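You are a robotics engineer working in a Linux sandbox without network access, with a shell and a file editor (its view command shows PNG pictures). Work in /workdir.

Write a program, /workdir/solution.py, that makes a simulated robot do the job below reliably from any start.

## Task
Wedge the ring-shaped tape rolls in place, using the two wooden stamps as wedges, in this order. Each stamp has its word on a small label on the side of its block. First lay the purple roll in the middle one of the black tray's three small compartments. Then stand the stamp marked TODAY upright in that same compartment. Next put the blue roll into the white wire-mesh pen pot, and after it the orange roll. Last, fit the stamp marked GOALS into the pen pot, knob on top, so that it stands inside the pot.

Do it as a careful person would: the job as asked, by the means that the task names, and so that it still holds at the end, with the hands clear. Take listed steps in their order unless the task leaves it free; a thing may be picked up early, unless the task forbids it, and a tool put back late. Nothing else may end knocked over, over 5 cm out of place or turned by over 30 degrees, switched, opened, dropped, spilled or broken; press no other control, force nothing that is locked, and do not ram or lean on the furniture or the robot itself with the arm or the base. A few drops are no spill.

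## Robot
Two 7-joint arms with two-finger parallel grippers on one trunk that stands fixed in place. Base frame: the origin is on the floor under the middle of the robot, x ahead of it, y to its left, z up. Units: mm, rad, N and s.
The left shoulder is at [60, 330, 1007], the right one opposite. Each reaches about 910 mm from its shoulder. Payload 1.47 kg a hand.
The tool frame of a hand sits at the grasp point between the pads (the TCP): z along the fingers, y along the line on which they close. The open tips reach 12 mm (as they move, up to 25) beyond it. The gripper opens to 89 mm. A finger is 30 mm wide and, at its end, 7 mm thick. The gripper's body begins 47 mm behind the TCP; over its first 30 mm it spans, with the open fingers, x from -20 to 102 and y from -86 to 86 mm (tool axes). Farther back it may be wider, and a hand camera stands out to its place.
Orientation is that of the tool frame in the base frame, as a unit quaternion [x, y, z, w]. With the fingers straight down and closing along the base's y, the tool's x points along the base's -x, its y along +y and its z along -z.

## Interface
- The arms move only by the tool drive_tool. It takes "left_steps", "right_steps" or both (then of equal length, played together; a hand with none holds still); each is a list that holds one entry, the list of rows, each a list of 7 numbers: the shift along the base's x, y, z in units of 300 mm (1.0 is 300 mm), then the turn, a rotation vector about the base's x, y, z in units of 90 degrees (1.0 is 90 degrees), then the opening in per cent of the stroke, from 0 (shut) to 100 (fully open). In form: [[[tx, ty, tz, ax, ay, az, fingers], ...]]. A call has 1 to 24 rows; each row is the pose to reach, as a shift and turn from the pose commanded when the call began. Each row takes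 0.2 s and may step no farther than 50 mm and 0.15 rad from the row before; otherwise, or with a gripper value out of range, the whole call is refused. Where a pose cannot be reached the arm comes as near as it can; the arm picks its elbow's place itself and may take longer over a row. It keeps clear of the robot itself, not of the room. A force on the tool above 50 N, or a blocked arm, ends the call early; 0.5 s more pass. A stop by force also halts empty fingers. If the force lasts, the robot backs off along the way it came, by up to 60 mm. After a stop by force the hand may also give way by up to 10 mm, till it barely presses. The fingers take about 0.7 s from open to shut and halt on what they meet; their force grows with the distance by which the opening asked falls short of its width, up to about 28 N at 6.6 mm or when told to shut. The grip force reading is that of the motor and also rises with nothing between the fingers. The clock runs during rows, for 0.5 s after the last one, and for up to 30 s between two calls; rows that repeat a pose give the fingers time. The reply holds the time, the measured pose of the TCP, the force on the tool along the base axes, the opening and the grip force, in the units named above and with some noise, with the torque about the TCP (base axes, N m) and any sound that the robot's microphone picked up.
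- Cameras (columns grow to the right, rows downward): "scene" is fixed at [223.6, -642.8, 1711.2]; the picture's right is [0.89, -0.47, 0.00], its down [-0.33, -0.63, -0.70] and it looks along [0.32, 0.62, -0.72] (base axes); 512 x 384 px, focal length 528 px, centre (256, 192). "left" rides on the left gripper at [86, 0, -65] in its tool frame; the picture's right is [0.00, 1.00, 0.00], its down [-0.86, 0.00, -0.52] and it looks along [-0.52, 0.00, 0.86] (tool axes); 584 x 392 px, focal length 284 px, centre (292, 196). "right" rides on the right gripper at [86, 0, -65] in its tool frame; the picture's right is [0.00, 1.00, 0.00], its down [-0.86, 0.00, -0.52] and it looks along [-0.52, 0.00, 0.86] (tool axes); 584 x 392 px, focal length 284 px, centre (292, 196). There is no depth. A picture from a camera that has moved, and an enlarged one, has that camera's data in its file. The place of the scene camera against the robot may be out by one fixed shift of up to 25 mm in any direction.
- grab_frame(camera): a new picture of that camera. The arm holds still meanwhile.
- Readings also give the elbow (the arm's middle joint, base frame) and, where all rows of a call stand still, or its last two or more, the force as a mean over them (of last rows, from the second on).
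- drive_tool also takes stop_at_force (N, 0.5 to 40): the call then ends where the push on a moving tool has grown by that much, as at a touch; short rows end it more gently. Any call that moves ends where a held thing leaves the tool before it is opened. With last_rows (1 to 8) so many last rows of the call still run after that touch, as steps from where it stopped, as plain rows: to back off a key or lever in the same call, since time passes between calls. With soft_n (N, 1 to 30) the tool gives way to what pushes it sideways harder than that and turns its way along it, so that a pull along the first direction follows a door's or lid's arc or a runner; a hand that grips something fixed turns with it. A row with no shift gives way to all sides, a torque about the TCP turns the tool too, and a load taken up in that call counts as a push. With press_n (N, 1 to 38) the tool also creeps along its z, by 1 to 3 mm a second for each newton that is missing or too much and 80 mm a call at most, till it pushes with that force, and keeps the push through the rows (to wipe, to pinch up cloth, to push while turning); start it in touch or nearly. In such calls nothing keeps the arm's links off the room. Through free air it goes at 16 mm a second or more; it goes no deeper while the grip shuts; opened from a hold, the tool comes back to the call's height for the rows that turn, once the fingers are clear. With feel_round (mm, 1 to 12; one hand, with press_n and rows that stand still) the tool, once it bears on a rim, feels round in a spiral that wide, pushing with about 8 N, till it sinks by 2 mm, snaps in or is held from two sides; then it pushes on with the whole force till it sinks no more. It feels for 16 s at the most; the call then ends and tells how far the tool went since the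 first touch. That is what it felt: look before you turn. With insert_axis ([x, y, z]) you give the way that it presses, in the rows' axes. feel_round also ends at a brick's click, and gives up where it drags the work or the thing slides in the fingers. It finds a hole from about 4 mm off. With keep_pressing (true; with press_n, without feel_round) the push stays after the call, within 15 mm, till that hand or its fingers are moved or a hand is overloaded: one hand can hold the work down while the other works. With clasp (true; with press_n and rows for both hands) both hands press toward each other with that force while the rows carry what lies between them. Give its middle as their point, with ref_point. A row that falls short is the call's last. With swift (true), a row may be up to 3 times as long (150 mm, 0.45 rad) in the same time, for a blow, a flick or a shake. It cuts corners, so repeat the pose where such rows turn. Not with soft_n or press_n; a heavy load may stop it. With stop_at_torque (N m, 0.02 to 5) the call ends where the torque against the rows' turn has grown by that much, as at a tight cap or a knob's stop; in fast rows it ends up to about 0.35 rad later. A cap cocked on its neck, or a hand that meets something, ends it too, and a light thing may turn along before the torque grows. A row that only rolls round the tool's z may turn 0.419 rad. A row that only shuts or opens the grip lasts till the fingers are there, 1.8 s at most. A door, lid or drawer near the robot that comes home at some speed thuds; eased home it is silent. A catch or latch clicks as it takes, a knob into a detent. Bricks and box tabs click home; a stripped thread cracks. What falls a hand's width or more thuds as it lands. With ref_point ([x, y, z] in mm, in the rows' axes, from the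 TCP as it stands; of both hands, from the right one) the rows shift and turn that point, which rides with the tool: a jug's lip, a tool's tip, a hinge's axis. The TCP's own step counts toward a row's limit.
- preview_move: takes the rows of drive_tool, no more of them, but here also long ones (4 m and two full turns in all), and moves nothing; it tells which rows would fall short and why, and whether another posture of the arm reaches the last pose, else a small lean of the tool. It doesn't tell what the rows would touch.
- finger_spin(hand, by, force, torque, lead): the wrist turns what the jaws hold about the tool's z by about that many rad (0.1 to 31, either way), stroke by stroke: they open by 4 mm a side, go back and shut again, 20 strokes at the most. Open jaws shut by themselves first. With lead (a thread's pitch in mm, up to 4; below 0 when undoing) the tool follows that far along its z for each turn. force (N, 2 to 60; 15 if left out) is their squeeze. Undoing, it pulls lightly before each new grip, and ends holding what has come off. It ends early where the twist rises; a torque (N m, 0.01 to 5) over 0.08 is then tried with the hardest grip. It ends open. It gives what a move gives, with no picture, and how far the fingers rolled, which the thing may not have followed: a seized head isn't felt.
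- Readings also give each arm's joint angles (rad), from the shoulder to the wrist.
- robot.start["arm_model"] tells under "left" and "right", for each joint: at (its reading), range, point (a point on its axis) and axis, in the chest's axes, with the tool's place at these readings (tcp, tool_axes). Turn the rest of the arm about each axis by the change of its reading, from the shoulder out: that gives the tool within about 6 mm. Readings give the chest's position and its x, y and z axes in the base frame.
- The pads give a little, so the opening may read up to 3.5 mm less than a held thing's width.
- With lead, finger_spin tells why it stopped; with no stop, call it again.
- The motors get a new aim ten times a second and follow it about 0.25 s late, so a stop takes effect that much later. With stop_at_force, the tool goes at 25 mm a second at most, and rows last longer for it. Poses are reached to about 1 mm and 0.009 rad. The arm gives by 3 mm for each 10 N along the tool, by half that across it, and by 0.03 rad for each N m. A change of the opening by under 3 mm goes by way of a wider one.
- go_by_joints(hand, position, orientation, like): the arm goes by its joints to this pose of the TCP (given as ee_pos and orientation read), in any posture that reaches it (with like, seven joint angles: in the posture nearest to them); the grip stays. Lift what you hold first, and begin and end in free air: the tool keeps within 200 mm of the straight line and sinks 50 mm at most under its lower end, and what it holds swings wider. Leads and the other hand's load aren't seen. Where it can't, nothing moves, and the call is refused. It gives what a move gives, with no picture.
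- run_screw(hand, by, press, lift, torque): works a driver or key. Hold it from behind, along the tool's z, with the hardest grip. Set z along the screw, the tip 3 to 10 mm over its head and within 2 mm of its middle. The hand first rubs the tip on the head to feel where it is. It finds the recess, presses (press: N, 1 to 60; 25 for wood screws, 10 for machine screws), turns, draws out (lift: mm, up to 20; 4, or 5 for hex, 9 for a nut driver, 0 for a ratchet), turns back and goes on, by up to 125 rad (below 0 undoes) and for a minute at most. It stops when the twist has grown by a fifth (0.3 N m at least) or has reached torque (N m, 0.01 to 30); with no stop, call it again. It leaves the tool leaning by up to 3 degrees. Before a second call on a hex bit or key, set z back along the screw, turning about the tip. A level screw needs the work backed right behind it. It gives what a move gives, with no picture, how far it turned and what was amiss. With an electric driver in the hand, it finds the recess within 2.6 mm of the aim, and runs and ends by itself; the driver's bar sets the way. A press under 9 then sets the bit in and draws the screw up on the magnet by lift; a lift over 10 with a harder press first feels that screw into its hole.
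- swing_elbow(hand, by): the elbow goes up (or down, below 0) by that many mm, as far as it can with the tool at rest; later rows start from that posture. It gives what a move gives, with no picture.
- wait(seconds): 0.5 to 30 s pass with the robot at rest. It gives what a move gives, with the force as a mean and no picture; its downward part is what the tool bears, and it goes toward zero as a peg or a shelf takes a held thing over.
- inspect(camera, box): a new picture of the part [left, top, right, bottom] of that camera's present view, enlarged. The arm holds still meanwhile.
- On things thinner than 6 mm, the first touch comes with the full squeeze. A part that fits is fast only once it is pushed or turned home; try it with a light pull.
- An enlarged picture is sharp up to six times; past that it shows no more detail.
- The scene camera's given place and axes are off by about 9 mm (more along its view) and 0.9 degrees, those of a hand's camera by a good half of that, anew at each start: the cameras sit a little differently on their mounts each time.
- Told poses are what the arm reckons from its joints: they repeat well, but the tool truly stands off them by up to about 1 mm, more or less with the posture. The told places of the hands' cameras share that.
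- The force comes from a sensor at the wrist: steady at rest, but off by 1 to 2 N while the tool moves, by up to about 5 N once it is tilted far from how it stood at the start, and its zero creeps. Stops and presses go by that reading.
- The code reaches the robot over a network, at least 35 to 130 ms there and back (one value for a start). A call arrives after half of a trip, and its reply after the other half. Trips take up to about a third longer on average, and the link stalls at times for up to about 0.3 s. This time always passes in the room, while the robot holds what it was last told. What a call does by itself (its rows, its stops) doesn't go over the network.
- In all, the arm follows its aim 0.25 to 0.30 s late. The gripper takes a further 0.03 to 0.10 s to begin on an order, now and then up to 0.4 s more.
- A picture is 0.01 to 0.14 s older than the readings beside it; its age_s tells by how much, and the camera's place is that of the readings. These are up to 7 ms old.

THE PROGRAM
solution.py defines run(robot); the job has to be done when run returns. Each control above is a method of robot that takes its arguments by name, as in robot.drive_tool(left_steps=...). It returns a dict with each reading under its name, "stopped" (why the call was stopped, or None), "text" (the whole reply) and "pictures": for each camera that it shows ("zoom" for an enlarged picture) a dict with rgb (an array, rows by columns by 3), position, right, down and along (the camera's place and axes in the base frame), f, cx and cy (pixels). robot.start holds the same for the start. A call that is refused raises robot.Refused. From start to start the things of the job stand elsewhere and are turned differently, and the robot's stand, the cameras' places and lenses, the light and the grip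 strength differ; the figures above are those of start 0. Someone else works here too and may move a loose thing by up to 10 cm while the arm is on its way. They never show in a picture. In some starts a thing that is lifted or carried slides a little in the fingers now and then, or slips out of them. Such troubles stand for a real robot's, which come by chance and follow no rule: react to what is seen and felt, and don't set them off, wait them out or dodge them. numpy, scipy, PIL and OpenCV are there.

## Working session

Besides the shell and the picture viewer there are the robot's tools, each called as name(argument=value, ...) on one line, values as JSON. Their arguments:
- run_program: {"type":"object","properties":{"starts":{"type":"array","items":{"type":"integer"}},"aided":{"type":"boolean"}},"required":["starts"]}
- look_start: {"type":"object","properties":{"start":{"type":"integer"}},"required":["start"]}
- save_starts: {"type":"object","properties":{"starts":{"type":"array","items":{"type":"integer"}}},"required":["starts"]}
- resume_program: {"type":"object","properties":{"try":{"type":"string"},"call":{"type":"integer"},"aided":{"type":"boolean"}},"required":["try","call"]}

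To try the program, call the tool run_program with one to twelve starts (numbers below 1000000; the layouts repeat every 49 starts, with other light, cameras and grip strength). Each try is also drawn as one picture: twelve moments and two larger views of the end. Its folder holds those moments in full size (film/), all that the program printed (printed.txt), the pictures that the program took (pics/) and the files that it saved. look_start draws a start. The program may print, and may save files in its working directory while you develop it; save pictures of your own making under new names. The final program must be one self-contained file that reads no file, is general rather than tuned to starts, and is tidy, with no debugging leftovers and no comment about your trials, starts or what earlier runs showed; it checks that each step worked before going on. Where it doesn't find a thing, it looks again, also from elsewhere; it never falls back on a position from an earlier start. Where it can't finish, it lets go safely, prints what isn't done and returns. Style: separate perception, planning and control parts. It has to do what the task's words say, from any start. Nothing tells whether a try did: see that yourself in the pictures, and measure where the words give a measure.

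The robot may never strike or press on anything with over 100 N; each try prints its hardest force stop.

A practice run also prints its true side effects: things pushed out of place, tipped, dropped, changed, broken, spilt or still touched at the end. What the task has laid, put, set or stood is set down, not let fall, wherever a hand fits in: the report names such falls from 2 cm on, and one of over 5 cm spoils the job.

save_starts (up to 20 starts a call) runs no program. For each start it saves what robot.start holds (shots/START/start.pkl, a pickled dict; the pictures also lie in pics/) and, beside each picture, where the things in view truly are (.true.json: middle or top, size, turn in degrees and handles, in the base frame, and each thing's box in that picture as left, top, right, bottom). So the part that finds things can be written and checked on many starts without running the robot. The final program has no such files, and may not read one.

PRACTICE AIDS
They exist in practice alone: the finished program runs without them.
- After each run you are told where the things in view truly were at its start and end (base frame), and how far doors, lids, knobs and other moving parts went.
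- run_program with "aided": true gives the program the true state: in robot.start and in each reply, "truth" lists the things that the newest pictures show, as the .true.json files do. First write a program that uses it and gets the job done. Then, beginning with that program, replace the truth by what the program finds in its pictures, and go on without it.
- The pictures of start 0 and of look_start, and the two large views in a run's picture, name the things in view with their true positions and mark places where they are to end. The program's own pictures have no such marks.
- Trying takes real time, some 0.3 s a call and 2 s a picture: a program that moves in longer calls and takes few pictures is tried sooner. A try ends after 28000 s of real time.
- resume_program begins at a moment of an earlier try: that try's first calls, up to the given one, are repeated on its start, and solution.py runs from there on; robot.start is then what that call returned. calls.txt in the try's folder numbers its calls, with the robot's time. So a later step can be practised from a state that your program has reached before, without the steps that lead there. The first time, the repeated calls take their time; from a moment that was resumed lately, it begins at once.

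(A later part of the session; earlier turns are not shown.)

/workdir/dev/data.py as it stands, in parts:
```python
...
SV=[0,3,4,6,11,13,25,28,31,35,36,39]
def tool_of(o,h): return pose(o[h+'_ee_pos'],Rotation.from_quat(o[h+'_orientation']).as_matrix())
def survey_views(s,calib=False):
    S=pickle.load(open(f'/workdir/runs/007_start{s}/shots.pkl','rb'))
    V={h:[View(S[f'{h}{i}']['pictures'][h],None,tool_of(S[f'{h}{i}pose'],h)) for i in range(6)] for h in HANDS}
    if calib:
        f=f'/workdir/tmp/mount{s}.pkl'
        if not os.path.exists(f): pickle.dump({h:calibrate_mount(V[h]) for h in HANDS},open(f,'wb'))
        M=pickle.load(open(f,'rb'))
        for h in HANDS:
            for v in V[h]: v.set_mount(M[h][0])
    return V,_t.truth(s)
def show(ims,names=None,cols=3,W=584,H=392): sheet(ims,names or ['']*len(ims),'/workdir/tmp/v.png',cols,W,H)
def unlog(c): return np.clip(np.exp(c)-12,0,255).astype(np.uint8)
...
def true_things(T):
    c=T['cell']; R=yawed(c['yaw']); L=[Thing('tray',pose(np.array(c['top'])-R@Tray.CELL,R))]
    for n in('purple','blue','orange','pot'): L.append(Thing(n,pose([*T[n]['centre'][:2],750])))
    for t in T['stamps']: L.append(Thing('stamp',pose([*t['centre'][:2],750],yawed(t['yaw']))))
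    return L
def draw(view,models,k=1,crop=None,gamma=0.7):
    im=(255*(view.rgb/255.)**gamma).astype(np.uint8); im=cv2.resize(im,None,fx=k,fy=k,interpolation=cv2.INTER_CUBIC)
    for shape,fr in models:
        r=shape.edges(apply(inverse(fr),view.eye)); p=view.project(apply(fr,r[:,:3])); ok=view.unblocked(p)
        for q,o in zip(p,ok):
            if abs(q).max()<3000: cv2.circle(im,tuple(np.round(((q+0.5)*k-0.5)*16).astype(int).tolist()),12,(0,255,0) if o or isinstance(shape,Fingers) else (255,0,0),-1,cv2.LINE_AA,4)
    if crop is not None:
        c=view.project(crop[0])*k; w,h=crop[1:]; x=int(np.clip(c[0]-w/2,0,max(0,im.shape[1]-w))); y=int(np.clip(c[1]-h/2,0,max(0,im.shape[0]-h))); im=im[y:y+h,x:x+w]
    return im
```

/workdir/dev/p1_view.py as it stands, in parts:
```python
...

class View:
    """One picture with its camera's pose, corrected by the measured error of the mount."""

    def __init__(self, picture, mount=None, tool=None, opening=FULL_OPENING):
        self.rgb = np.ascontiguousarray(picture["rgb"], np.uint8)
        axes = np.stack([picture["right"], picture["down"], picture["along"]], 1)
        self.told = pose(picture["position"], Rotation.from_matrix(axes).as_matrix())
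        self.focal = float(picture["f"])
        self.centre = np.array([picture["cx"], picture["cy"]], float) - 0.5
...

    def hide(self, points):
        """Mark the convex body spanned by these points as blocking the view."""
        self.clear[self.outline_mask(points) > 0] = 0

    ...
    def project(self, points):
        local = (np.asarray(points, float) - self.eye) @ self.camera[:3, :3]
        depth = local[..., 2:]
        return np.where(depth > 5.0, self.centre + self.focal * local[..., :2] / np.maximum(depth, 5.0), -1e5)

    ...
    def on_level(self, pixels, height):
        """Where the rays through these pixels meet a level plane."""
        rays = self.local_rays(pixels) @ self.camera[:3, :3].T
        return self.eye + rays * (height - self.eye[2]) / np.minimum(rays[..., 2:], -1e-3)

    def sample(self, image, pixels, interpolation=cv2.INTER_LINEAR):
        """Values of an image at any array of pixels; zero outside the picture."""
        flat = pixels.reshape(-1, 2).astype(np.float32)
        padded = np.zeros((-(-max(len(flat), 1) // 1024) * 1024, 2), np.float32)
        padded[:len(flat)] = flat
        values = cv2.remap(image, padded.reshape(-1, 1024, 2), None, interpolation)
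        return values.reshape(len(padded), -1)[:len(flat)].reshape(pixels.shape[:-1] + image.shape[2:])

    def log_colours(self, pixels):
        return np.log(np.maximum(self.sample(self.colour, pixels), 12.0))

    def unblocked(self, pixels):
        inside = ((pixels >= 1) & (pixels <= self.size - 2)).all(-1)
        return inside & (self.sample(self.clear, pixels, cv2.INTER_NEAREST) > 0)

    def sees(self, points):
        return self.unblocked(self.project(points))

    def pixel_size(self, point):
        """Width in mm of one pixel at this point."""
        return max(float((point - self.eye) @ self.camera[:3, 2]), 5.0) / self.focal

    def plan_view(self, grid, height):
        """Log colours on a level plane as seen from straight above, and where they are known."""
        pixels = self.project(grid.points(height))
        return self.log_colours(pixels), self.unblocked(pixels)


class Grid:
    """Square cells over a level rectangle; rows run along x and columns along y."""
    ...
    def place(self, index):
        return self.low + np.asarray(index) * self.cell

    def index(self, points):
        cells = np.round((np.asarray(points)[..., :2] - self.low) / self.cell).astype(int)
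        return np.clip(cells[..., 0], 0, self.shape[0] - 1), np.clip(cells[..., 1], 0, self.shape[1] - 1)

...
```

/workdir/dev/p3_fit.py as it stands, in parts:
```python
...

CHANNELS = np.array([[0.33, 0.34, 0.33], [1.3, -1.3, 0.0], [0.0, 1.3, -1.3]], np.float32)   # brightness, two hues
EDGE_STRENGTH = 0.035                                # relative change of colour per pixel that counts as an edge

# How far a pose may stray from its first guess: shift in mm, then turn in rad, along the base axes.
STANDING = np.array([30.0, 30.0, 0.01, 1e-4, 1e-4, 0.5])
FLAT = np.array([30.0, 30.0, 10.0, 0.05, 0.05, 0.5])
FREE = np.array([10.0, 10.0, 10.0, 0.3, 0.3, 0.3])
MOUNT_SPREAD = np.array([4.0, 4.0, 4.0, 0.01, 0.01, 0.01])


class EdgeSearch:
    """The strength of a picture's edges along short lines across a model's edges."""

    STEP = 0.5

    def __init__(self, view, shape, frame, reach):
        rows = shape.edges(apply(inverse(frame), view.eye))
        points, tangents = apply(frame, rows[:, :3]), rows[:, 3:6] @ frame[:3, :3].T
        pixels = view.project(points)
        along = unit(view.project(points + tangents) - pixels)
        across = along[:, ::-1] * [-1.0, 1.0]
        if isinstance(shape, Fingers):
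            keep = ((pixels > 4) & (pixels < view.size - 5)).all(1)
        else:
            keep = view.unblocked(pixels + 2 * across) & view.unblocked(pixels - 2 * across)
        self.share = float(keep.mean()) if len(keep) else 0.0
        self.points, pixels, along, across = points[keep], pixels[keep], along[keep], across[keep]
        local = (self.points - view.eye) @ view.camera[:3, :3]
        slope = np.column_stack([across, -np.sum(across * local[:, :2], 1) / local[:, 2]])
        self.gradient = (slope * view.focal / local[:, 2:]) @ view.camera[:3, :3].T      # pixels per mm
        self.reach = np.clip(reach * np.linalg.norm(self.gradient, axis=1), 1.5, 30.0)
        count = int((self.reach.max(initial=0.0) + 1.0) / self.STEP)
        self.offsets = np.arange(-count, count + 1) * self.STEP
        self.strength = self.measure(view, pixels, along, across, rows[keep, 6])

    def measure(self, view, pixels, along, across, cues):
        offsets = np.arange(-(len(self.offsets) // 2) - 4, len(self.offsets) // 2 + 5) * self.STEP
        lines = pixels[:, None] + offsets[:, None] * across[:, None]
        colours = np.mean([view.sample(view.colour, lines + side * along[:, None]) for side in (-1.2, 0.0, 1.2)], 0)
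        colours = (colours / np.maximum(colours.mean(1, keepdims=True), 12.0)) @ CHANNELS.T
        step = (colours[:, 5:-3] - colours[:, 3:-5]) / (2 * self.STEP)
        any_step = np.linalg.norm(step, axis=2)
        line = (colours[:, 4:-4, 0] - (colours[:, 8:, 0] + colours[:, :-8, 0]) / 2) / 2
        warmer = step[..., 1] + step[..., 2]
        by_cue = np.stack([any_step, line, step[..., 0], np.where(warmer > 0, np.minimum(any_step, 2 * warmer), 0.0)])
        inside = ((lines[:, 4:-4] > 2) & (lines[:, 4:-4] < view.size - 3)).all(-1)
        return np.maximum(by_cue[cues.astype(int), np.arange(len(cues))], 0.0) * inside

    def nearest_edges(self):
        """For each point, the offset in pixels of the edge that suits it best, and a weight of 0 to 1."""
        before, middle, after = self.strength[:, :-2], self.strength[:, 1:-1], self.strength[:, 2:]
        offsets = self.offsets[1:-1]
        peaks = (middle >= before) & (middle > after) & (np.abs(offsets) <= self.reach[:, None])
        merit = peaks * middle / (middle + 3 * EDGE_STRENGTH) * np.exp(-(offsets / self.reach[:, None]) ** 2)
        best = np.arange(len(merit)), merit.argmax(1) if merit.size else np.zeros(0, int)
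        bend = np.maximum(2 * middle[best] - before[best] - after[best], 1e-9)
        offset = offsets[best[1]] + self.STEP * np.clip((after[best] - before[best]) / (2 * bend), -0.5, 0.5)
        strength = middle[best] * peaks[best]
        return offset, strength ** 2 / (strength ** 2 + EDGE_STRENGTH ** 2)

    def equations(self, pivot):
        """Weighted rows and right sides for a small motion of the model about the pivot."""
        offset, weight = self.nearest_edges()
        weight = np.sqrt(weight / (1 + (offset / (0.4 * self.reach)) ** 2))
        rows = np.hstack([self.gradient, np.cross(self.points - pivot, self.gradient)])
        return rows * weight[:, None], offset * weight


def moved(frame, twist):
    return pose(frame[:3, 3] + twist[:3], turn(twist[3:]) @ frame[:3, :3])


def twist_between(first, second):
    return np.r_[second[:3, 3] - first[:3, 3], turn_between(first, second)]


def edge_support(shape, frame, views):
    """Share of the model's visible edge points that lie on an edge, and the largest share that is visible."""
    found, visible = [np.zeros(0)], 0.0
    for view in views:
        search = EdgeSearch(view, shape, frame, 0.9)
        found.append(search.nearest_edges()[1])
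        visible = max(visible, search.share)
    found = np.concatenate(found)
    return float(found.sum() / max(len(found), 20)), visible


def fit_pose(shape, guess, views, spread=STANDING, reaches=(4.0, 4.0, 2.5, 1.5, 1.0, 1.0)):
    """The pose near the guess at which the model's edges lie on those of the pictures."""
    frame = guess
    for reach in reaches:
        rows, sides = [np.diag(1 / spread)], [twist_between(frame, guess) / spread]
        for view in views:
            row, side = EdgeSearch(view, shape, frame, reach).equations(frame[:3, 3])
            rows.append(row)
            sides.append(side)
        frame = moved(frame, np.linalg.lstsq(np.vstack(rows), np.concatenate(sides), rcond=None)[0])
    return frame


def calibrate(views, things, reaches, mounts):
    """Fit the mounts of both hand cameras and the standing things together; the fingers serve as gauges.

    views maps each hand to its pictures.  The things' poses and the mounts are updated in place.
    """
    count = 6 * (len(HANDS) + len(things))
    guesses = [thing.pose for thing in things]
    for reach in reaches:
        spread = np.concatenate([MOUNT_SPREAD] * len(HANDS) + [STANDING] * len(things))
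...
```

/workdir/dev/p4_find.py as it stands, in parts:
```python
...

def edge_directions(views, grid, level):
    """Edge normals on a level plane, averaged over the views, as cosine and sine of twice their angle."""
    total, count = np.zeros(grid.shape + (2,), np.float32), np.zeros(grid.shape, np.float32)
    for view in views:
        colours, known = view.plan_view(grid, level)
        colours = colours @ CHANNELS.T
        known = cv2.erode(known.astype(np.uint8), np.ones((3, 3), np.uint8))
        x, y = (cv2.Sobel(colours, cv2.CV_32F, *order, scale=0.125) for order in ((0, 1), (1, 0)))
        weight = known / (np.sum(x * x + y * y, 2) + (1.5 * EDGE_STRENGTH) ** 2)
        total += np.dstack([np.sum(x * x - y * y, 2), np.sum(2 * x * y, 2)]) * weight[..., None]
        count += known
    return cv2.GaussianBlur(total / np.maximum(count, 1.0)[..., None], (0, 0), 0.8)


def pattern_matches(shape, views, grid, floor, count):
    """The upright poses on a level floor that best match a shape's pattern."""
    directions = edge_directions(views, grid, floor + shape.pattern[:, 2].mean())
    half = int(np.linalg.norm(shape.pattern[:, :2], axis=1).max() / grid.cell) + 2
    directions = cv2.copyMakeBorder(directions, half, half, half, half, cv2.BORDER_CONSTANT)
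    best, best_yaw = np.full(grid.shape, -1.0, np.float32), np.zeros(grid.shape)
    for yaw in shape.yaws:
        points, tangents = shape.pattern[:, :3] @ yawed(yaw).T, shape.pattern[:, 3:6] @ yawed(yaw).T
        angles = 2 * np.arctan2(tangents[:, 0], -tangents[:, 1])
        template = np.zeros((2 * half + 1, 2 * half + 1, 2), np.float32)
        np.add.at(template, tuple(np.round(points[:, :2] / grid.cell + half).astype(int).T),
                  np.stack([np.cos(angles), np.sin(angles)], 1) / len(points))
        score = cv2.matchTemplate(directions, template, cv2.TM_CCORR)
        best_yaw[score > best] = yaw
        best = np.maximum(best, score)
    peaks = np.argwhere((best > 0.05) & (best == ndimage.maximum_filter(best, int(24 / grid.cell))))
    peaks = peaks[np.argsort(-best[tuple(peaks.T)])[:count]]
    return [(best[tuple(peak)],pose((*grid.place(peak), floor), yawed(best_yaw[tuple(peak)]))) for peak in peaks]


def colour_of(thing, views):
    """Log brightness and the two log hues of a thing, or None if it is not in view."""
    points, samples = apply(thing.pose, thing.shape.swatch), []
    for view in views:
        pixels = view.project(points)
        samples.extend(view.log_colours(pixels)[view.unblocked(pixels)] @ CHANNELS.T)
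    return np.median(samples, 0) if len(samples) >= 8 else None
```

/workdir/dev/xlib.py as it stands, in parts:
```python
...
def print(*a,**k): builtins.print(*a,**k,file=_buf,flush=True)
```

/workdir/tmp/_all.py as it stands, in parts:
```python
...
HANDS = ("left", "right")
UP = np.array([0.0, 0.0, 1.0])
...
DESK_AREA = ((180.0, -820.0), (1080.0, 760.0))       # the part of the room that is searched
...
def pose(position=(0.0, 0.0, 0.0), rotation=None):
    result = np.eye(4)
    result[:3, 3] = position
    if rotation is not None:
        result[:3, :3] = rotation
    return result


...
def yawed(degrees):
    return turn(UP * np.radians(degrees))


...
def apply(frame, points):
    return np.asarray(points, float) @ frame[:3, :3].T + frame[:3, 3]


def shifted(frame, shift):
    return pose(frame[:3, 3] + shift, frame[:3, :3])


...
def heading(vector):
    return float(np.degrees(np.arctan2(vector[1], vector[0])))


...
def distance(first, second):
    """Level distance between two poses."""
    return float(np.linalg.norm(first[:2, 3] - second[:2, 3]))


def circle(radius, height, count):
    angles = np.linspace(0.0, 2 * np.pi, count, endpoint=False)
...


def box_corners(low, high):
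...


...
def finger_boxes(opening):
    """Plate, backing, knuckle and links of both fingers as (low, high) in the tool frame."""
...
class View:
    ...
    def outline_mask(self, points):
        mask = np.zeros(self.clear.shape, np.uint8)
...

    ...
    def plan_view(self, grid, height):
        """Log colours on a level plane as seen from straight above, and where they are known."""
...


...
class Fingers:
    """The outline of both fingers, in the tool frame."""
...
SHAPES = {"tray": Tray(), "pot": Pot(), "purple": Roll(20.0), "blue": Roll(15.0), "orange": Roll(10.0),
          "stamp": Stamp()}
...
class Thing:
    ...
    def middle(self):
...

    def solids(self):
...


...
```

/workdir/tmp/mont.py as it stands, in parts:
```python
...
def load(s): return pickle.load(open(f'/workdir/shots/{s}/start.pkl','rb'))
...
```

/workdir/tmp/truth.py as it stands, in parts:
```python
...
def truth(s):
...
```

```bash
cd /workdir; python3 - <<'E'
p='dev/p1_view.py'; s=open(p).read()
i=s.index('class View:'); j=s.index('    def hide(')
s=s[:i]+'''CHANNELS = np.array([[0.33, 0.34, 0.33], [1.3, -1.3, 0.0], [0.0, 1.3, -1.3]], np.float32)   # brightness, two hues


class Camera:
    """The measured errors of a hand camera: its pose against the told one, and its colour cast."""

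    def __init__(self):
        self.mount = np.eye(4)
        self.cast = np.zeros(3, np.float32)


class View:
    """One picture of a hand camera, with the pose and opening of that hand."""

    def __init__(self, picture, camera, tool, opening):
        self.camera, self.tool, self.opening = camera, tool, opening
        self.colour = cv2.GaussianBlur(np.asarray(picture["rgb"], np.float32) + 12.0, (0, 0), 0.7)
        axes = np.stack([picture["right"], picture["down"], picture["along"]], 1)
        self.told = pose(picture["position"], Rotation.from_matrix(axes).as_matrix())
        self.focal = float(picture["f"])
        self.centre = np.array([picture["cx"], picture["cy"]], float) - 0.5
        self.size = np.array(self.colour.shape[1::-1])
        self.align()

    def align(self):
        """Take over the camera's present mount, and mark the fingers as blocking the view."""
        frame = self.told @ self.camera.mount
        self.eye, self.axes = frame[:3, 3], frame[:3, :3]
        self.clear = np.ones(self.colour.shape[:2], np.uint8)
        for low, high in finger_boxes(self.opening):
            self.hide(apply(self.tool, box_corners(np.subtract(low, 1.0), np.add(high, 1.0))))

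'''+s[j:]
s=s.replace("@ self.camera[:3, :3].T","@ self.axes.T").replace("@ self.camera[:3, :3]","@ self.axes").replace("self.camera[:3, 2]","self.axes[:, 2]")
s=s.replace('''    def log_colours(self, pixels):
        return np.log(np.maximum(self.sample(self.colour, pixels), 12.0))
''','''    def tints(self, pixels):
        """Log brightness and two log hues at these pixels, without the camera's cast."""
        return np.log(np.maximum(self.sample(self.colour, pixels), 12.0)) @ CHANNELS.T - self.camera.cast
''').replace("self.log_colours(pixels)","self.tints(pixels)").replace('"""Log colours on a level','"""Tints on a level')
open(p,'w').write(s)
p='dev/p3_fit.py'; s=open(p).read()
s=s.replace("CHANNELS = np.array([[0.33, 0.34, 0.33], [1.3, -1.3, 0.0], [0.0, 1.3, -1.3]], np.float32)   # brightness, two hues\n","")
s=s.replace("view.camera[:3, :3]","view.axes")
i=s.index('def calibrate(')
s=s[:i]+'''def calibrate(views, things, reaches):
    """Fit the cameras' mounts and the poses of things that stand on the desk together, in place.

    The fingers serve as gauges.  All things share one height.
    """
    cameras = list(dict.fromkeys(view.camera for view in views))
    guesses, first = [thing.pose for thing in things], 6 * len(cameras)
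    spread = np.concatenate([MOUNT_SPREAD] * len(cameras) + [STANDING] * len(things) + [[20.0]])
    for reach in reaches:
        strayed = ([twist_between(camera.mount, np.eye(4)) for camera in cameras]
                   + [twist_between(thing.pose, guess) * [1, 1, 0, 1, 1, 1] for thing, guess in zip(things, guesses)])
        normal, side = np.diag(1 / spread ** 2), np.concatenate(strayed + [[0.0]]) / spread ** 2
        for view in views:
            at = 6 * cameras.index(view.camera)
            for k, (shape, frame) in enumerate([(thing.shape, thing.pose) for thing in things]
                                               + [(Fingers(view.opening), view.tool)]):
                search = EdgeSearch(view, shape, frame, reach)
                own, offsets = search.equations(frame[:3, 3])
                rows = np.zeros((len(offsets), len(spread)))
                rows[:, at:at + 6] = -search.equations(view.eye)[0] @ np.kron(np.eye(2), view.told[:3, :3])
                if k < len(things):
                    rows[:, first + 6 * k:first + 6 * k + 6], rows[:, -1] = own, own[:, 2]
                normal += rows.T @ rows
                side += rows.T @ offsets
        step = np.linalg.solve(normal, side)
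        twists = step[:-1].reshape(-1, 6)
        for camera, twist in zip(cameras, twists):
            camera.mount = moved(camera.mount, twist)
        for thing, twist in zip(things, twists[len(cameras):]):
            thing.pose = shifted(moved(thing.pose, twist), UP * step[-1])
        for view in views:
            view.align()
'''
open(p,'w').write(s)
p='dev/p4_find.py'; s=open(p).read()
s=s.replace("        colours = colours @ CHANNELS.T\n","").replace("(best[tuple(peak)],pose((*grid.place(peak), floor), yawed(best_yaw[tuple(peak)])))","pose((*grid.place(peak), floor), yawed(best_yaw[tuple(peak)]))")
i=s.index('def colour_of')
s=s[:i]+'''def tint_of(thing, views):
    """The median tint of a thing, or None if it is not in view."""
    points, samples = apply(thing.pose, thing.shape.swatch), []
    for view in views:
        pixels = view.project(points)
        samples.extend(view.tints(pixels)[view.unblocked(pixels)])
    return np.median(samples, 0) if len(samples) >= 8 else None


def has_its_colour(thing, views):
    tint = tint_of(thing, views)
    if tint is None or thing.kind not in HUES:
        return tint is not None
    lowest, highest, saturation = HUES[thing.kind]
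    return lowest <= heading(tint[1:]) <= highest and np.hypot(*tint[1:]) >= saturation


def find_things(kind, views, area, floor):
    """All things of this kind that the views show within a rectangle, the surest first."""
    shape, found = SHAPES[kind], []
    guesses = (Thing(kind, frame) for frame in pattern_matches(shape, views, Grid(*area, 2.0), floor, 120))
    for thing in itertools.islice((guess for guess in guesses if has_its_colour(guess, views)), 6):
        near = [view for view in views if view.sees(apply(thing.pose, shape.swatch)).any()]
        thing.pose = fit_pose(shape, thing.pose, near)
        found.append((edge_support(shape, thing.pose, near)[0]*has_its_colour(thing, near), thing))
    found.sort(key=lambda entry: -entry[0])
    return found
'''
s=s.replace('''def edge_directions''','''# Range of the hue in degrees and least saturation, against a neutral grey.
HUES = {"purple": (-100.0, -35.0, 0.1), "blue": (-155.0, -100.0, 0.07), "orange": (30.0, 62.0, 0.2),
        "stamp": (47.0, 88.0, 0.25)}


def edge_directions''',1)
open(p,'w').write(s)
p='dev/data.py'; s=open(p).read()
i=s.index('def survey_views'); j=s.index('def show')
s=s[:i]+'''def survey_views(s,calib=False):
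    S=pickle.load(open(f'/workdir/runs/007_start{s}/shots.pkl','rb')); C={h:Camera() for h in HANDS}
    if calib: C=pickle.load(open(f'/workdir/tmp/cam{s}.pkl','rb')); C={h:(lambda c:(c.__dict__.update(C[h]),c)[1])(Camera()) for h in HANDS}
    V={h:[View(S[f'{h}{i}']['pictures'][h],C[h],tool_of(S[f'{h}{i}pose'],h),88.9) for i in range(6)] for h in HANDS}
    return V,_t.truth(s)
'''+s[j:]
s=s.replace("(view.rgb/255.)","(np.clip(view.colour-12,0,255)/255.)")
open(p,'w').write(s)
E
cat > tmp/t8.py <<'E'
import sys; sys.path.insert(0,'/workdir/dev')
from data import *
for s in SV:
    V,T=survey_views(s); L=true_things(T); A=V['left']+V['right']; t0=time.time()
    calibrate(A,[],(12,12,9,7,5,4,3,2,1.5,1,1)); out=[]; F=[]
    for k in SHAPES:
        C=find_things(k,A,DESK_AREA,750.)
        out.append(k[:3]+' '+' '.join(('%.2f'%c)+('*' if min(distance(t.pose,u.pose) for u in L if u.kind==k)<3 else '') for c,t in C[:3 if k=='stamp' else 2]))
        F+=[t for c,t in C[:2 if k=='stamp' else 1]]
        if k=='tray':
            for h in HANDS: V[h][0].camera.cast=(tint_of(F[0],V[h])*[0,1,1]).astype(np.float32)
    calibrate(A,F,(4,3,2,2,1.5,1,1,1))
    pickle.dump({h:V[h][0].camera.__dict__ for h in HANDS},open(f'tmp/cam{s}.pkl','wb'))
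    E=np.array([min(((t.pose-u.pose)[:3,3] for u in L if u.kind==t.kind),key=np.linalg.norm) for t in F])
    print(s,' | '.join(out),'mean',E.mean(0),'dev %.1f'%abs(E-E.mean(0)).max(),'%.1fs'%(time.time()-t0))
E
python3 tmp/t8.py
```

```text
0 tra 0.92* 0.57 | pot 0.83* 0.53 | pur 0.91* | blu 0.89* 0.63 | ora 0.93* 0.65 | sta 0.94* 0.90* 0.49 mean [-0.76  0.24 -0.29] dev 0.7 11.6s
3 tra 0.87* 0.54 | pot 0.83* 0.50 | pur 0.88* | blu 0.89* 0.49 | ora 0.90* 0.58 | sta 0.94* 0.84* 0.27 mean [-0.38 -0.03 -0.05] dev 0.6 10.5s
4 tra 0.89* 0.56 | pot 0.82* 0.56 | pur 0.90* | blu 0.88* 0.61 | ora 0.95* 0.65 | sta 0.93* 0.92* 0.56 mean [-0.96  0.74 -0.29] dev 0.6 10.5s
6 tra 0.83* 0.52 | pot 0.76* 0.51 | pur 0.91* | blu 0.90* 0.57 | ora 0.90* 0.59 | sta 0.93* 0.90* mean [-0.75  0.42 -0.1 ] dev 0.9 10.7s
11 tra 0.93* 0.55 | pot 0.82* 0.53 | pur 0.93* | blu 0.95* 0.56 | ora 0.95* 0.59 | sta 0.95* 0.91* 0.51 mean [ 0.84 -0.77  0.27] dev 0.9 14.2s
13 tra 0.86* 0.50 | pot 0.75* 0.69 | pur 0.95* | blu 0.90* 0.64 | ora 0.83* 0.61 | sta 0.95* 0.95* 0.57 mean [-0.74 -0.57 -0.02] dev 0.8 13.3s
25 tra 0.93* 0.57 | pot 0.84* 0.49 | pur 0.93* | blu 0.95* 0.66 | ora 0.94* 0.63 | sta 0.89* 0.87* mean [ 0.07 -0.24 -0.06] dev 0.8 11.5s
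28 tra 0.91* 0.56 | pot 0.79* 0.67 | pur 0.94* 0.40 | blu 0.94* 0.57 | ora 0.94* 0.61 | sta 0.96* 0.92* 0.53 mean [ 0.4   0.14 -0.38] dev 0.7 11.9s
31 tra 0.87* 0.57 | pot 0.79* 0.48 | pur 0.91* | blu 0.94* 0.51 | ora 0.92* 0.76 | sta 0.93* 0.86* 0.51 mean [ 0.39 -0.23  0.08] dev 0.9 12.1s
35 tra 0.87* 0.53 | pot 0.90* 0.58 | pur 0.85* | blu 0.92* 0.53 | ora 0.91* 0.60 | sta 0.92* 0.91* 0.45 mean [ 0.05 -1.07  0.16] dev 0.6 13.9s
36 tra 0.88* 0.54 | pot 0.83* 0.51 | pur 0.94* | blu 0.92* 0.51 | ora 0.88* 0.59 | sta 0.96* 0.93* 0.49 mean [ 0.64 -0.4   0.19] dev 0.6 14.2s
39 tra 0.95* 0.60 | pot 0.79* 0.72 | pur 0.93* 0.51 | blu 0.94* 0.56 | ora 0.95* 0.68 | sta 0.94* 0.89* 0.71 mean [-0.41  0.7  -0.8 ] dev 1.0 14.1s
```

```bash
cd /workdir; python3 - <<'E'
p='dev/p3_fit.py'; s=open(p).read()
i=s.index('        colours = np.mean([view.sample'); j=s.index('    def nearest_edges')
s=s[:i]+'''        strips = np.stack([view.sample(view.colour, lines + side * along[:, None]) for side in (-1.2, 0.0, 1.2)])
        strips = (strips / np.maximum(strips.mean((0, 2), keepdims=True), 12.0)) @ CHANNELS.T
        colours, askew = strips.mean(0), np.linalg.norm(strips[2] - strips[0], axis=2)[:, 4:-4] / 2.4
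        step = (colours[:, 5:-3] - colours[:, 3:-5]) / (2 * self.STEP)
        any_step = np.linalg.norm(step, axis=2)
        line = (colours[:, 4:-4, 0] - (colours[:, 8:, 0] + colours[:, :-8, 0]) / 2) / 2
        warmer = step[..., 1] + step[..., 2]
        by_cue = np.stack([any_step, line, step[..., 0], np.where(warmer > 0, np.minimum(any_step, 2 * warmer), 0.0)])
        inside = ((lines[:, 4:-4] > 2) & (lines[:, 4:-4] < view.size - 3)).all(-1)
        strength = np.maximum(by_cue[cues.astype(int), np.arange(len(cues))], 0.0) * inside
        return strength, strength ** 2 / (strength ** 2 + (2 * askew) ** 2 + EDGE_STRENGTH ** 2)

'''+s[j:]
s=s.replace("self.strength = self.measure(","self.strength, self.certainty = self.measure(")
s=s.replace("merit = peaks * middle / (middle + 3 * EDGE_STRENGTH) * np.exp(-(offsets / self.reach[:, None]) ** 2)","certainty = peaks * self.certainty[:, 1:-1]\n        merit = certainty * middle / (middle + 3 * EDGE_STRENGTH) * np.exp(-(offsets / self.reach[:, None]) ** 2)")
s=s.replace("""        strength = middle[best] * peaks[best]
        return offset, strength ** 2 / (strength ** 2 + EDGE_STRENGTH ** 2)""","        return offset, certainty[best]")
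s=s.replace("""        search = EdgeSearch(view, shape, frame, 0.9)
        found.append(search.nearest_edges()[1])""","""        search = EdgeSearch(view, shape, frame, 1.5)
        offset, certainty = search.nearest_edges()
        found.append(certainty * np.exp(-(offset / (0.7 * search.reach)) ** 4))""")
open(p,'w').write(s)
E
python3 tmp/t8.py
```

```text
0 tra 0.70* 0.41 | pot 0.64* 0.26 | pur 0.64* | blu 0.66* 0.25 | ora 0.77* 0.26 | sta 0.70* 0.62* 0.38 mean [-0.74  0.25 -0.28] dev 0.7 14.5s
3 tra 0.59* 0.35 | pot 0.68* 0.24 | pur 0.59* | blu 0.64* 0.22 | ora 0.62* 0.25 | sta 0.62* 0.52* 0.17 mean [-0.37 -0.03 -0.06] dev 0.6 14.4s
4 tra 0.67* 0.40 | pot 0.53* 0.24 | pur 0.59* | blu 0.66* 0.22 | ora 0.78* 0.24 | sta 0.55* 0.55* 0.35 mean [-0.95  0.75 -0.28] dev 0.6 12.7s
6 tra 0.57* 0.32 | pot 0.56* 0.24 | pur 0.62* | blu 0.64* 0.29 | ora 0.55* 0.23 | sta 0.72* 0.59* mean [-0.73  0.42 -0.12] dev 0.9 11.8s
11 tra 0.67* 0.38 | pot 0.46* 0.22 | pur 0.65* | blu 0.73* 0.24 | ora 0.70* 0.24 | sta 0.71* 0.66* 0.35 mean [ 0.85 -0.77  0.25] dev 0.9 10.8s
13 tra 0.67* 0.37 | pot 0.40* 0.34 | pur 0.68* | blu 0.54* 0.25 | ora 0.54* 0.24 | sta 0.82* 0.77* 0.47 mean [-0.69 -0.56 -0.03] dev 0.9 11.2s
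25 tra 0.72* 0.41 | pot 0.62* 0.23 | pur 0.71* | blu 0.76* 0.26 | ora 0.72* 0.25 | sta 0.68* 0.64* mean [ 0.08 -0.24 -0.07] dev 0.8 11.8s
28 tra 0.68* 0.41 | pot 0.44* 0.43 | pur 0.66* 0.17 | blu 0.62* 0.24 | ora 0.84* 0.30 | sta 0.83* 0.62* 0.27 mean [ 0.39  0.13 -0.39] dev 0.7 12.3s
31 tra 0.62* 0.36 | pot 0.56* 0.23 | pur 0.60* | blu 0.68* 0.20 | ora 0.73* 0.31 | sta 0.71* 0.54* 0.35 mean [ 0.4  -0.21  0.05] dev 0.9 12.9s
35 tra 0.57* 0.33 | pot 0.74* 0.28 | pur 0.56* | blu 0.65* 0.22 | ora 0.67* 0.21 | sta 0.66* 0.64* 0.30 mean [ 0.07 -1.06  0.14] dev 0.7 13.8s
36 tra 0.61* 0.35 | pot 0.52* 0.20 | pur 0.71* | blu 0.65* 0.20 | ora 0.64* 0.26 | sta 0.68* 0.67* 0.38 mean [ 0.68 -0.41  0.2 ] dev 0.6 13.8s
39 tra 0.63* 0.39 | pot 0.46* 0.43 | pur 0.63* 0.10 | blu 0.59* 0.22 | ora 0.65* 0.27 | sta 0.63* 0.60* 0.57 mean [-0.39  0.7  -0.81] dev 1.0 13.0s
```

```bash
cd /workdir; cat > tmp/t9.py <<'E'
import sys; sys.path.insert(0,'/workdir/dev')
from data import *
ims=[]
for s,k in((13,'pot'),(28,'pot'),(39,'pot'),(39,'stamp'),(13,'stamp'),(0,'stamp')):
    V,T=survey_views(s,True); L=true_things(T); A=V['left']+V['right']
    C=find_things(k,A,DESK_AREA,750.)
    for c,t in (C[:2] if k=='pot' and s==13 else [C[1 if k=='pot' else 2]]):
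        print(s,k,round(c,2),t.pose[:2,3],min(distance(t.pose,u.pose) for u in L if u.kind==k))
        v=min((v for v in A if v.sees(t.middle[None])[0]),key=lambda v:np.linalg.norm(v.eye-t.middle))
        ims.append(draw(v,[(t.shape,t.pose)],3,(t.middle,400,330)))
show(ims,cols=4,W=400,H=330)
E
python3 tmp/t9.py
```

```text
13 pot 0.65 [543.63 318.23] 0.857718370313429
13 pot 0.32 [1002.28 -510.84] 947.9750257807007
28 pot 0.46 [946.22 582.88] 473.86968719885346
39 pot 0.43 [994.8  531.85] 435.61012527234396
39 stamp 0.48 [250.86 -95.19] 198.9658377389401
13 stamp 0.44 [ 396.75 -652.9 ] 255.82733688902564
0 stamp 0.42 [ 446.59 -548.57] 321.75441763750723
```

View /workdir/tmp/v.png

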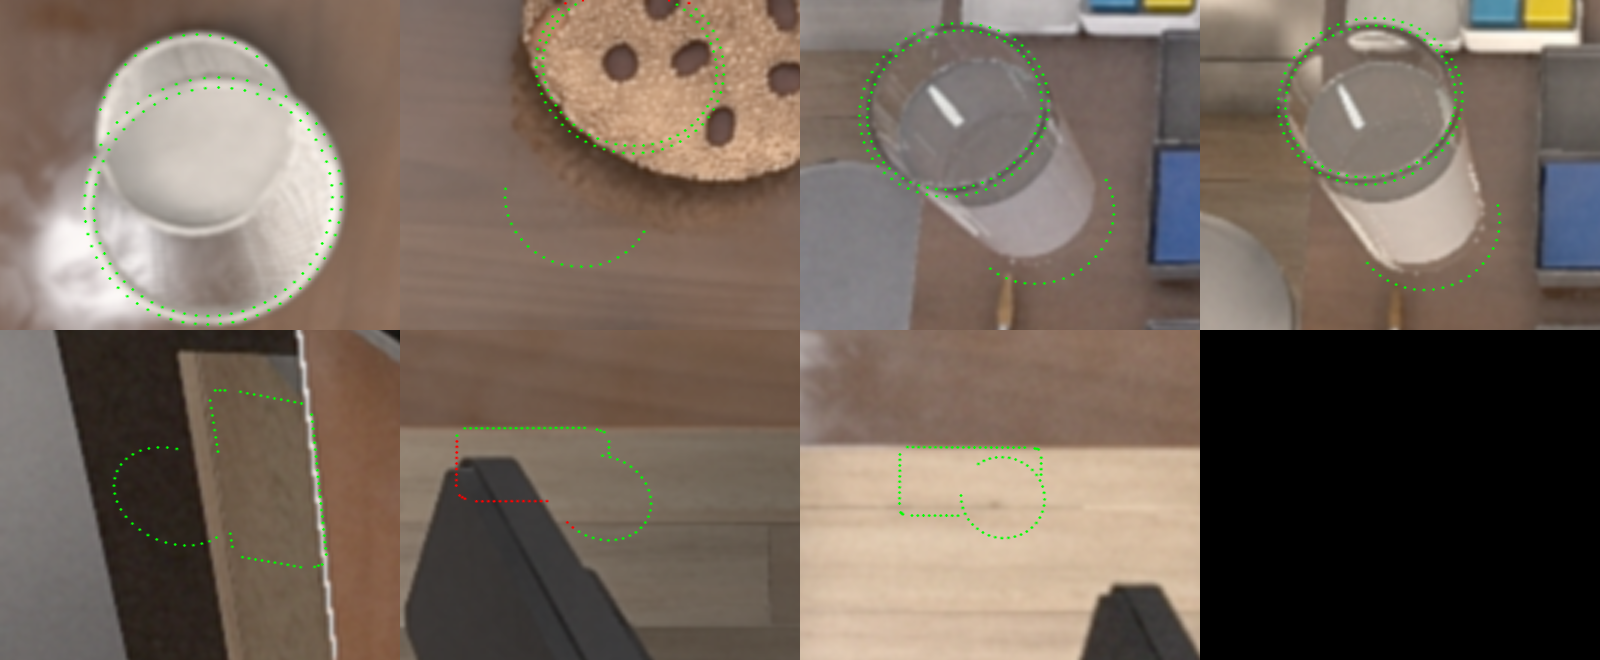

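```bash
cd /workdir; python3 - <<'E'
p='dev/p3_fit.py'; s=open(p).read()
s=s.replace("        self.share = float(keep.mean()) if len(keep) else 0.0\n","        self.sector = np.round(np.arctan2(rows[keep, 4], rows[keep, 3]) / (np.pi / 4)).astype(int) % 4\n")
i=s.index('def edge_support'); j=s.index('def fit_pose')
s=s[:i]+'''def edge_support(shape, frame, views):
    """How well the pictures bear out a model's edges in all their directions, from 0 to 1."""
    found, count = np.zeros(4), np.zeros(4)
    for view in views:
        search = EdgeSearch(view, shape, frame, 1.5)
        offset, certainty = search.nearest_edges()
        found += np.bincount(search.sector, certainty * np.exp(-(offset / (0.7 * search.reach)) ** 4), 4)
        count += np.bincount(search.sector, minlength=4)
    if count.sum() < 20:
        return 0.0
    return float(np.exp(np.average(np.log((found + 0.5) / (count + 2.0)), weights=np.sqrt(count))))


'''+s[j:]
open(p,'w').write(s)
p='dev/p4_find.py'; s=open(p).read()
s=s.replace('''# Range of the hue in degrees and least saturation, against a neutral grey.
HUES = {"purple": (-100.0, -35.0, 0.1), "blue": (-155.0, -100.0, 0.07), "orange": (30.0, 62.0, 0.2),
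        "stamp": (47.0, 88.0, 0.25)}''','''# Ranges of the hue in degrees and of the saturation, against a neutral grey.
COLOURS = {"purple": ((-100, -35), (0.1, 2.0)), "blue": ((-155, -100), (0.07, 2.0)), "orange": ((30, 62), (0.2, 2.0)),
           "stamp": ((47, 88), (0.25, 2.0)), "pot": ((-180, 180), (0.0, 0.2)), "tray": ((-180, 180), (0.0, 0.4))}
SURE = 0.4                                           # edge support from which a thing counts as seen''')
s=s.replace("pose((*grid.place(peak), floor), yawed(best_yaw[tuple(peak)]))","(best[tuple(peak)], pose((*grid.place(peak), floor), yawed(best_yaw[tuple(peak)])))")
s=s.replace("The upright poses on a level floor that best match a shape's pattern.","The upright poses on a level floor that best match a shape's pattern, each with its score.")
i=s.index('def has_its_colour')
s=s[:i]+'''def has_its_colour(thing, views):
    tint, (hues, saturations) = tint_of(thing, views), COLOURS[thing.kind]
    return (tint is not None and hues[0] <= heading(tint[1:]) <= hues[1]
            and saturations[0] <= np.hypot(*tint[1:]) <= saturations[1])


def find_things(kind, views, area, floor):
    """All things of this kind that the views show within a rectangle, the surest first."""
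    shape, found = SHAPES[kind], []
    matches = ((score, Thing(kind, frame)) for score, frame in pattern_matches(shape, views, Grid(*area, 2.0), floor, 120))
    for score, thing in itertools.islice((match for match in matches if has_its_colour(match[1], views)), 6):
        near = [view for view in views if view.sees(apply(thing.pose, shape.swatch)).any()]
        thing.pose = fit_pose(shape, thing.pose, near)
        support = edge_support(shape, thing.pose, near)
        found.append((support*has_its_colour(thing, near), thing))
    found.sort(key=lambda entry: -entry[0])
    return found


class Clutter:
    """A height map of whatever else is on the desk, carved out of the space through which bare desk is seen."""

    CELL, LEVELS, MARGINS = 5.0, np.arange(1.0, 240.0, 8.0), (0.0, 5.0, 10.0, 20.0, 30.0)

    def __init__(self, views, things, floor):
        self.grid, self.floor = Grid(*DESK_AREA, self.CELL), floor
        bare = self.desk_tint(views)
        verdicts = [self.verdicts(view, things, bare) for view in views]
        self.heights, standing = np.zeros(self.grid.shape, np.float32), np.ones(self.grid.shape, bool)
        for level in self.LEVELS:
            points = self.grid.points(floor + level)[standing]
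            seen = np.array([view.sample(verdict, view.project(points), cv2.INTER_NEAREST)
                             for view, verdict in zip(views, verdicts)])
            free = (seen < 0).any(0)
            if level == self.LEVELS[0]:
                self.bare = free.reshape(self.grid.shape)
            standing[standing] = ~free & (seen > 0).any(0)
            self.heights[standing] = level + 4.0
        desk = ndimage.binary_opening(self.bare, iterations=3)
        outline = cv2.convexHull(np.argwhere(desk)[:, ::-1].astype(np.int32))
        self.on_desk = cv2.fillConvexPoly(np.zeros(self.grid.shape, np.uint8), outline, 1) > 0
        self.heights = ndimage.grey_opening(self.heights * self.on_desk, (3, 3))
        self.widened = [cv2.dilate(self.heights, cv2.getStructuringElement(
            cv2.MORPH_ELLIPSE, (2 * int(margin / self.CELL) + 1,) * 2)) for margin in self.MARGINS]

    def desk_tint(self, views):
        """The two hues of the commonest coloured surface at the desk's height."""
        hues = np.vstack([tints[known][:, 1:] for tints, known in (view.plan_view(self.grid, self.floor) for view in views)])
        hues = hues[np.hypot(*hues.T) > 0.2]
        counts, *edges = np.histogram2d(*hues.T, 50, [(-1, 1)] * 2)
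        peak = np.unravel_index(ndimage.gaussian_filter(counts, 1.0).argmax(), counts.shape)
        return np.array([edge[index] + 0.02 for edge, index in zip(edges, peak)])

    @staticmethod
    def verdicts(view, things, bare):
        """For each pixel: -1 for bare desk, 1 for something else, 0 where a finger or a known thing is in the way."""
        hues = view.tints(np.dstack(np.meshgrid(*map(np.arange, view.size))))[..., 1:]
        along, across = hues @ bare / (bare @ bare), hues @ [-bare[1], bare[0]] / (bare @ bare)
        desk = ((along > 0.45) & (along < 1.8) & (np.abs(across) < 0.05 + 0.13 * along)).astype(np.uint8)
        desk = cv2.morphologyEx(desk, cv2.MORPH_OPEN, np.ones((5, 5), np.uint8))
        blocked = 1 - view.clear
        for solid in itertools.chain(*(thing.solids() for thing in things)):
            blocked |= view.outline_mask(solid)
        return (1.0 - 2.0 * desk.astype(np.float32)) * (1 - cv2.dilate(blocked, np.ones((5, 5), np.uint8)))

    def clearance(self, points):
        """Distance of points from the clutter, up to the widest margin; negative inside it."""
        index, height = self.grid.index(points), points[..., 2] - self.floor
        gaps = [np.where(heights[index] > 0, height - heights[index], np.inf) for heights in self.widened]
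        return np.min([gaps[0]] + [np.hypot(np.maximum(gap, 0.0), margin)
                                   for gap, margin in zip(gaps[1:], self.MARGINS)], 0)
'''
open(p,'w').write(s)
E
python3 tmp/t8.py | cut -c1-140; cat > tmp/t10.py <<'E'
import sys; sys.path.insert(0,'/workdir/dev')
from data import *
ims=[]
for s in map(int,sys.argv[1:]):
    V,T=survey_views(s,True); L=true_things(T); A=V['left']+V['right']; t0=time.time()
    C=Clutter(A,L,750.); print(s,time.time()-t0,C.desk_tint(A))
    g=Grid(*DESK_AREA,2.5); st=[np.where(v.sees(g.points(750.))[...,None],v.sample(v.colour,v.project(g.points(750.))),np.nan) for v in A]
    import warnings; warnings.simplefilter('ignore')
    im=np.nan_to_num(np.nanmedian(st,0)-12).clip(0,255).astype(np.uint8)
    hm=cv2.applyColorMap(np.clip(C.heights*255/200,0,255).astype(np.uint8),cv2.COLORMAP_TURBO)[...,::-1].copy(); hm[~C.on_desk]=0
    hm=cv2.resize(hm,im.shape[1::-1],interpolation=cv2.INTER_NEAREST)
    for t in L:
        i,j=g.index(t.middle); cv2.circle(hm,(int(j),int(i)),8,(255,255,255),1)
    ims+=[im[::-1,::-1],hm[::-1,::-1]]
show(ims,cols=4,W=460,H=264)
E
python3 tmp/t10.py 0 3 4 11 25 28 36 39
```

```text
0 tra 0.69* 0.35 | pot 0.63* 0.26 | pur 0.63* | blu 0.66* 0.21 | ora 0.76* 0.25 | sta 0.69* 0.60* 0.17 mean [-0.74  0.25 -0.28] dev 0.7 15.8
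3 tra 0.59* 0.31 | pot 0.67* 0.24 | pur 0.59* | blu 0.64* 0.19 | ora 0.62* 0.24 | sta 0.58* 0.51* 0.14 mean [-0.37 -0.03 -0.06] dev 0.6 14.6
4 tra 0.67* 0.36 | pot 0.52* 0.24 | pur 0.58* | blu 0.65* 0.21 | ora 0.76* 0.22 | sta 0.54* 0.54* 0.21 mean [-0.95  0.75 -0.28] dev 0.6 15.0
6 tra 0.58* 0.30 | pot 0.55* 0.22 | pur 0.61* | blu 0.64* 0.27 | ora 0.54* 0.22 | sta 0.69* 0.55* mean [-0.73  0.42 -0.12] dev 0.9 14.9s
11 tra 0.67* 0.34 | pot 0.45* 0.22 | pur 0.65* | blu 0.73* 0.24 | ora 0.69* 0.23 | sta 0.66* 0.65* 0.22 mean [ 0.85 -0.77  0.25] dev 0.9 14.
13 tra 0.67* 0.35 | pot 0.40* 0.19 | pur 0.68* | blu 0.53* 0.24 | ora 0.53* 0.24 | sta 0.78* 0.75* 0.34 mean [-0.69 -0.56 -0.03] dev 0.9 14.
25 tra 0.72* 0.39 | pot 0.62* 0.18 | pur 0.70* | blu 0.75* 0.22 | ora 0.71* 0.25 | sta 0.68* 0.63* mean [ 0.08 -0.24 -0.07] dev 0.8 13.4s
28 tra 0.68* 0.36 | pot 0.43* 0.42 | pur 0.65* 0.17 | blu 0.60* 0.23 | ora 0.79* 0.30 | sta 0.76* 0.61* 0.21 mean [ 0.39  0.13 -0.39] dev 0.
31 tra 0.62* 0.33 | pot 0.56* 0.20 | pur 0.60* | blu 0.67* 0.19 | ora 0.71* 0.29 | sta 0.67* 0.54* 0.23 mean [ 0.4  -0.21  0.05] dev 0.9 14.
35 tra 0.55* 0.29 | pot 0.74* 0.27 | pur 0.55* | blu 0.64* 0.21 | ora 0.67* 0.20 | sta 0.63* 0.62* 0.21 mean [ 0.07 -1.06  0.14] dev 0.7 14.
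36 tra 0.61* 0.30 | pot 0.52* 0.20 | pur 0.71* | blu 0.64* 0.17 | ora 0.63* 0.25 | sta 0.67* 0.66* 0.37 mean [ 0.68 -0.41  0.2 ] dev 0.6 14.
39 tra 0.64* 0.36 | pot 0.46* 0.41 | pur 0.63* 0.10 | blu 0.59* 0.20 | ora 0.64* 0.26 | sta 0.62* 0.58* 0.49 mean [-0.39  0.7  -0.81] dev 1.
0 0.6000270843505859 [0.3  0.22]
3 0.5100359916687012 [0.34 0.26]
4 0.5244760513305664 [0.3  0.22]
11 0.5982320308685303 [0.26 0.18]
25 0.5850434303283691 [0.3  0.22]
28 0.45478057861328125 [0.26 0.18]
36 0.5427722930908203 [0.34 0.26]
39 0.4559166431427002 [0.34 0.26]
```

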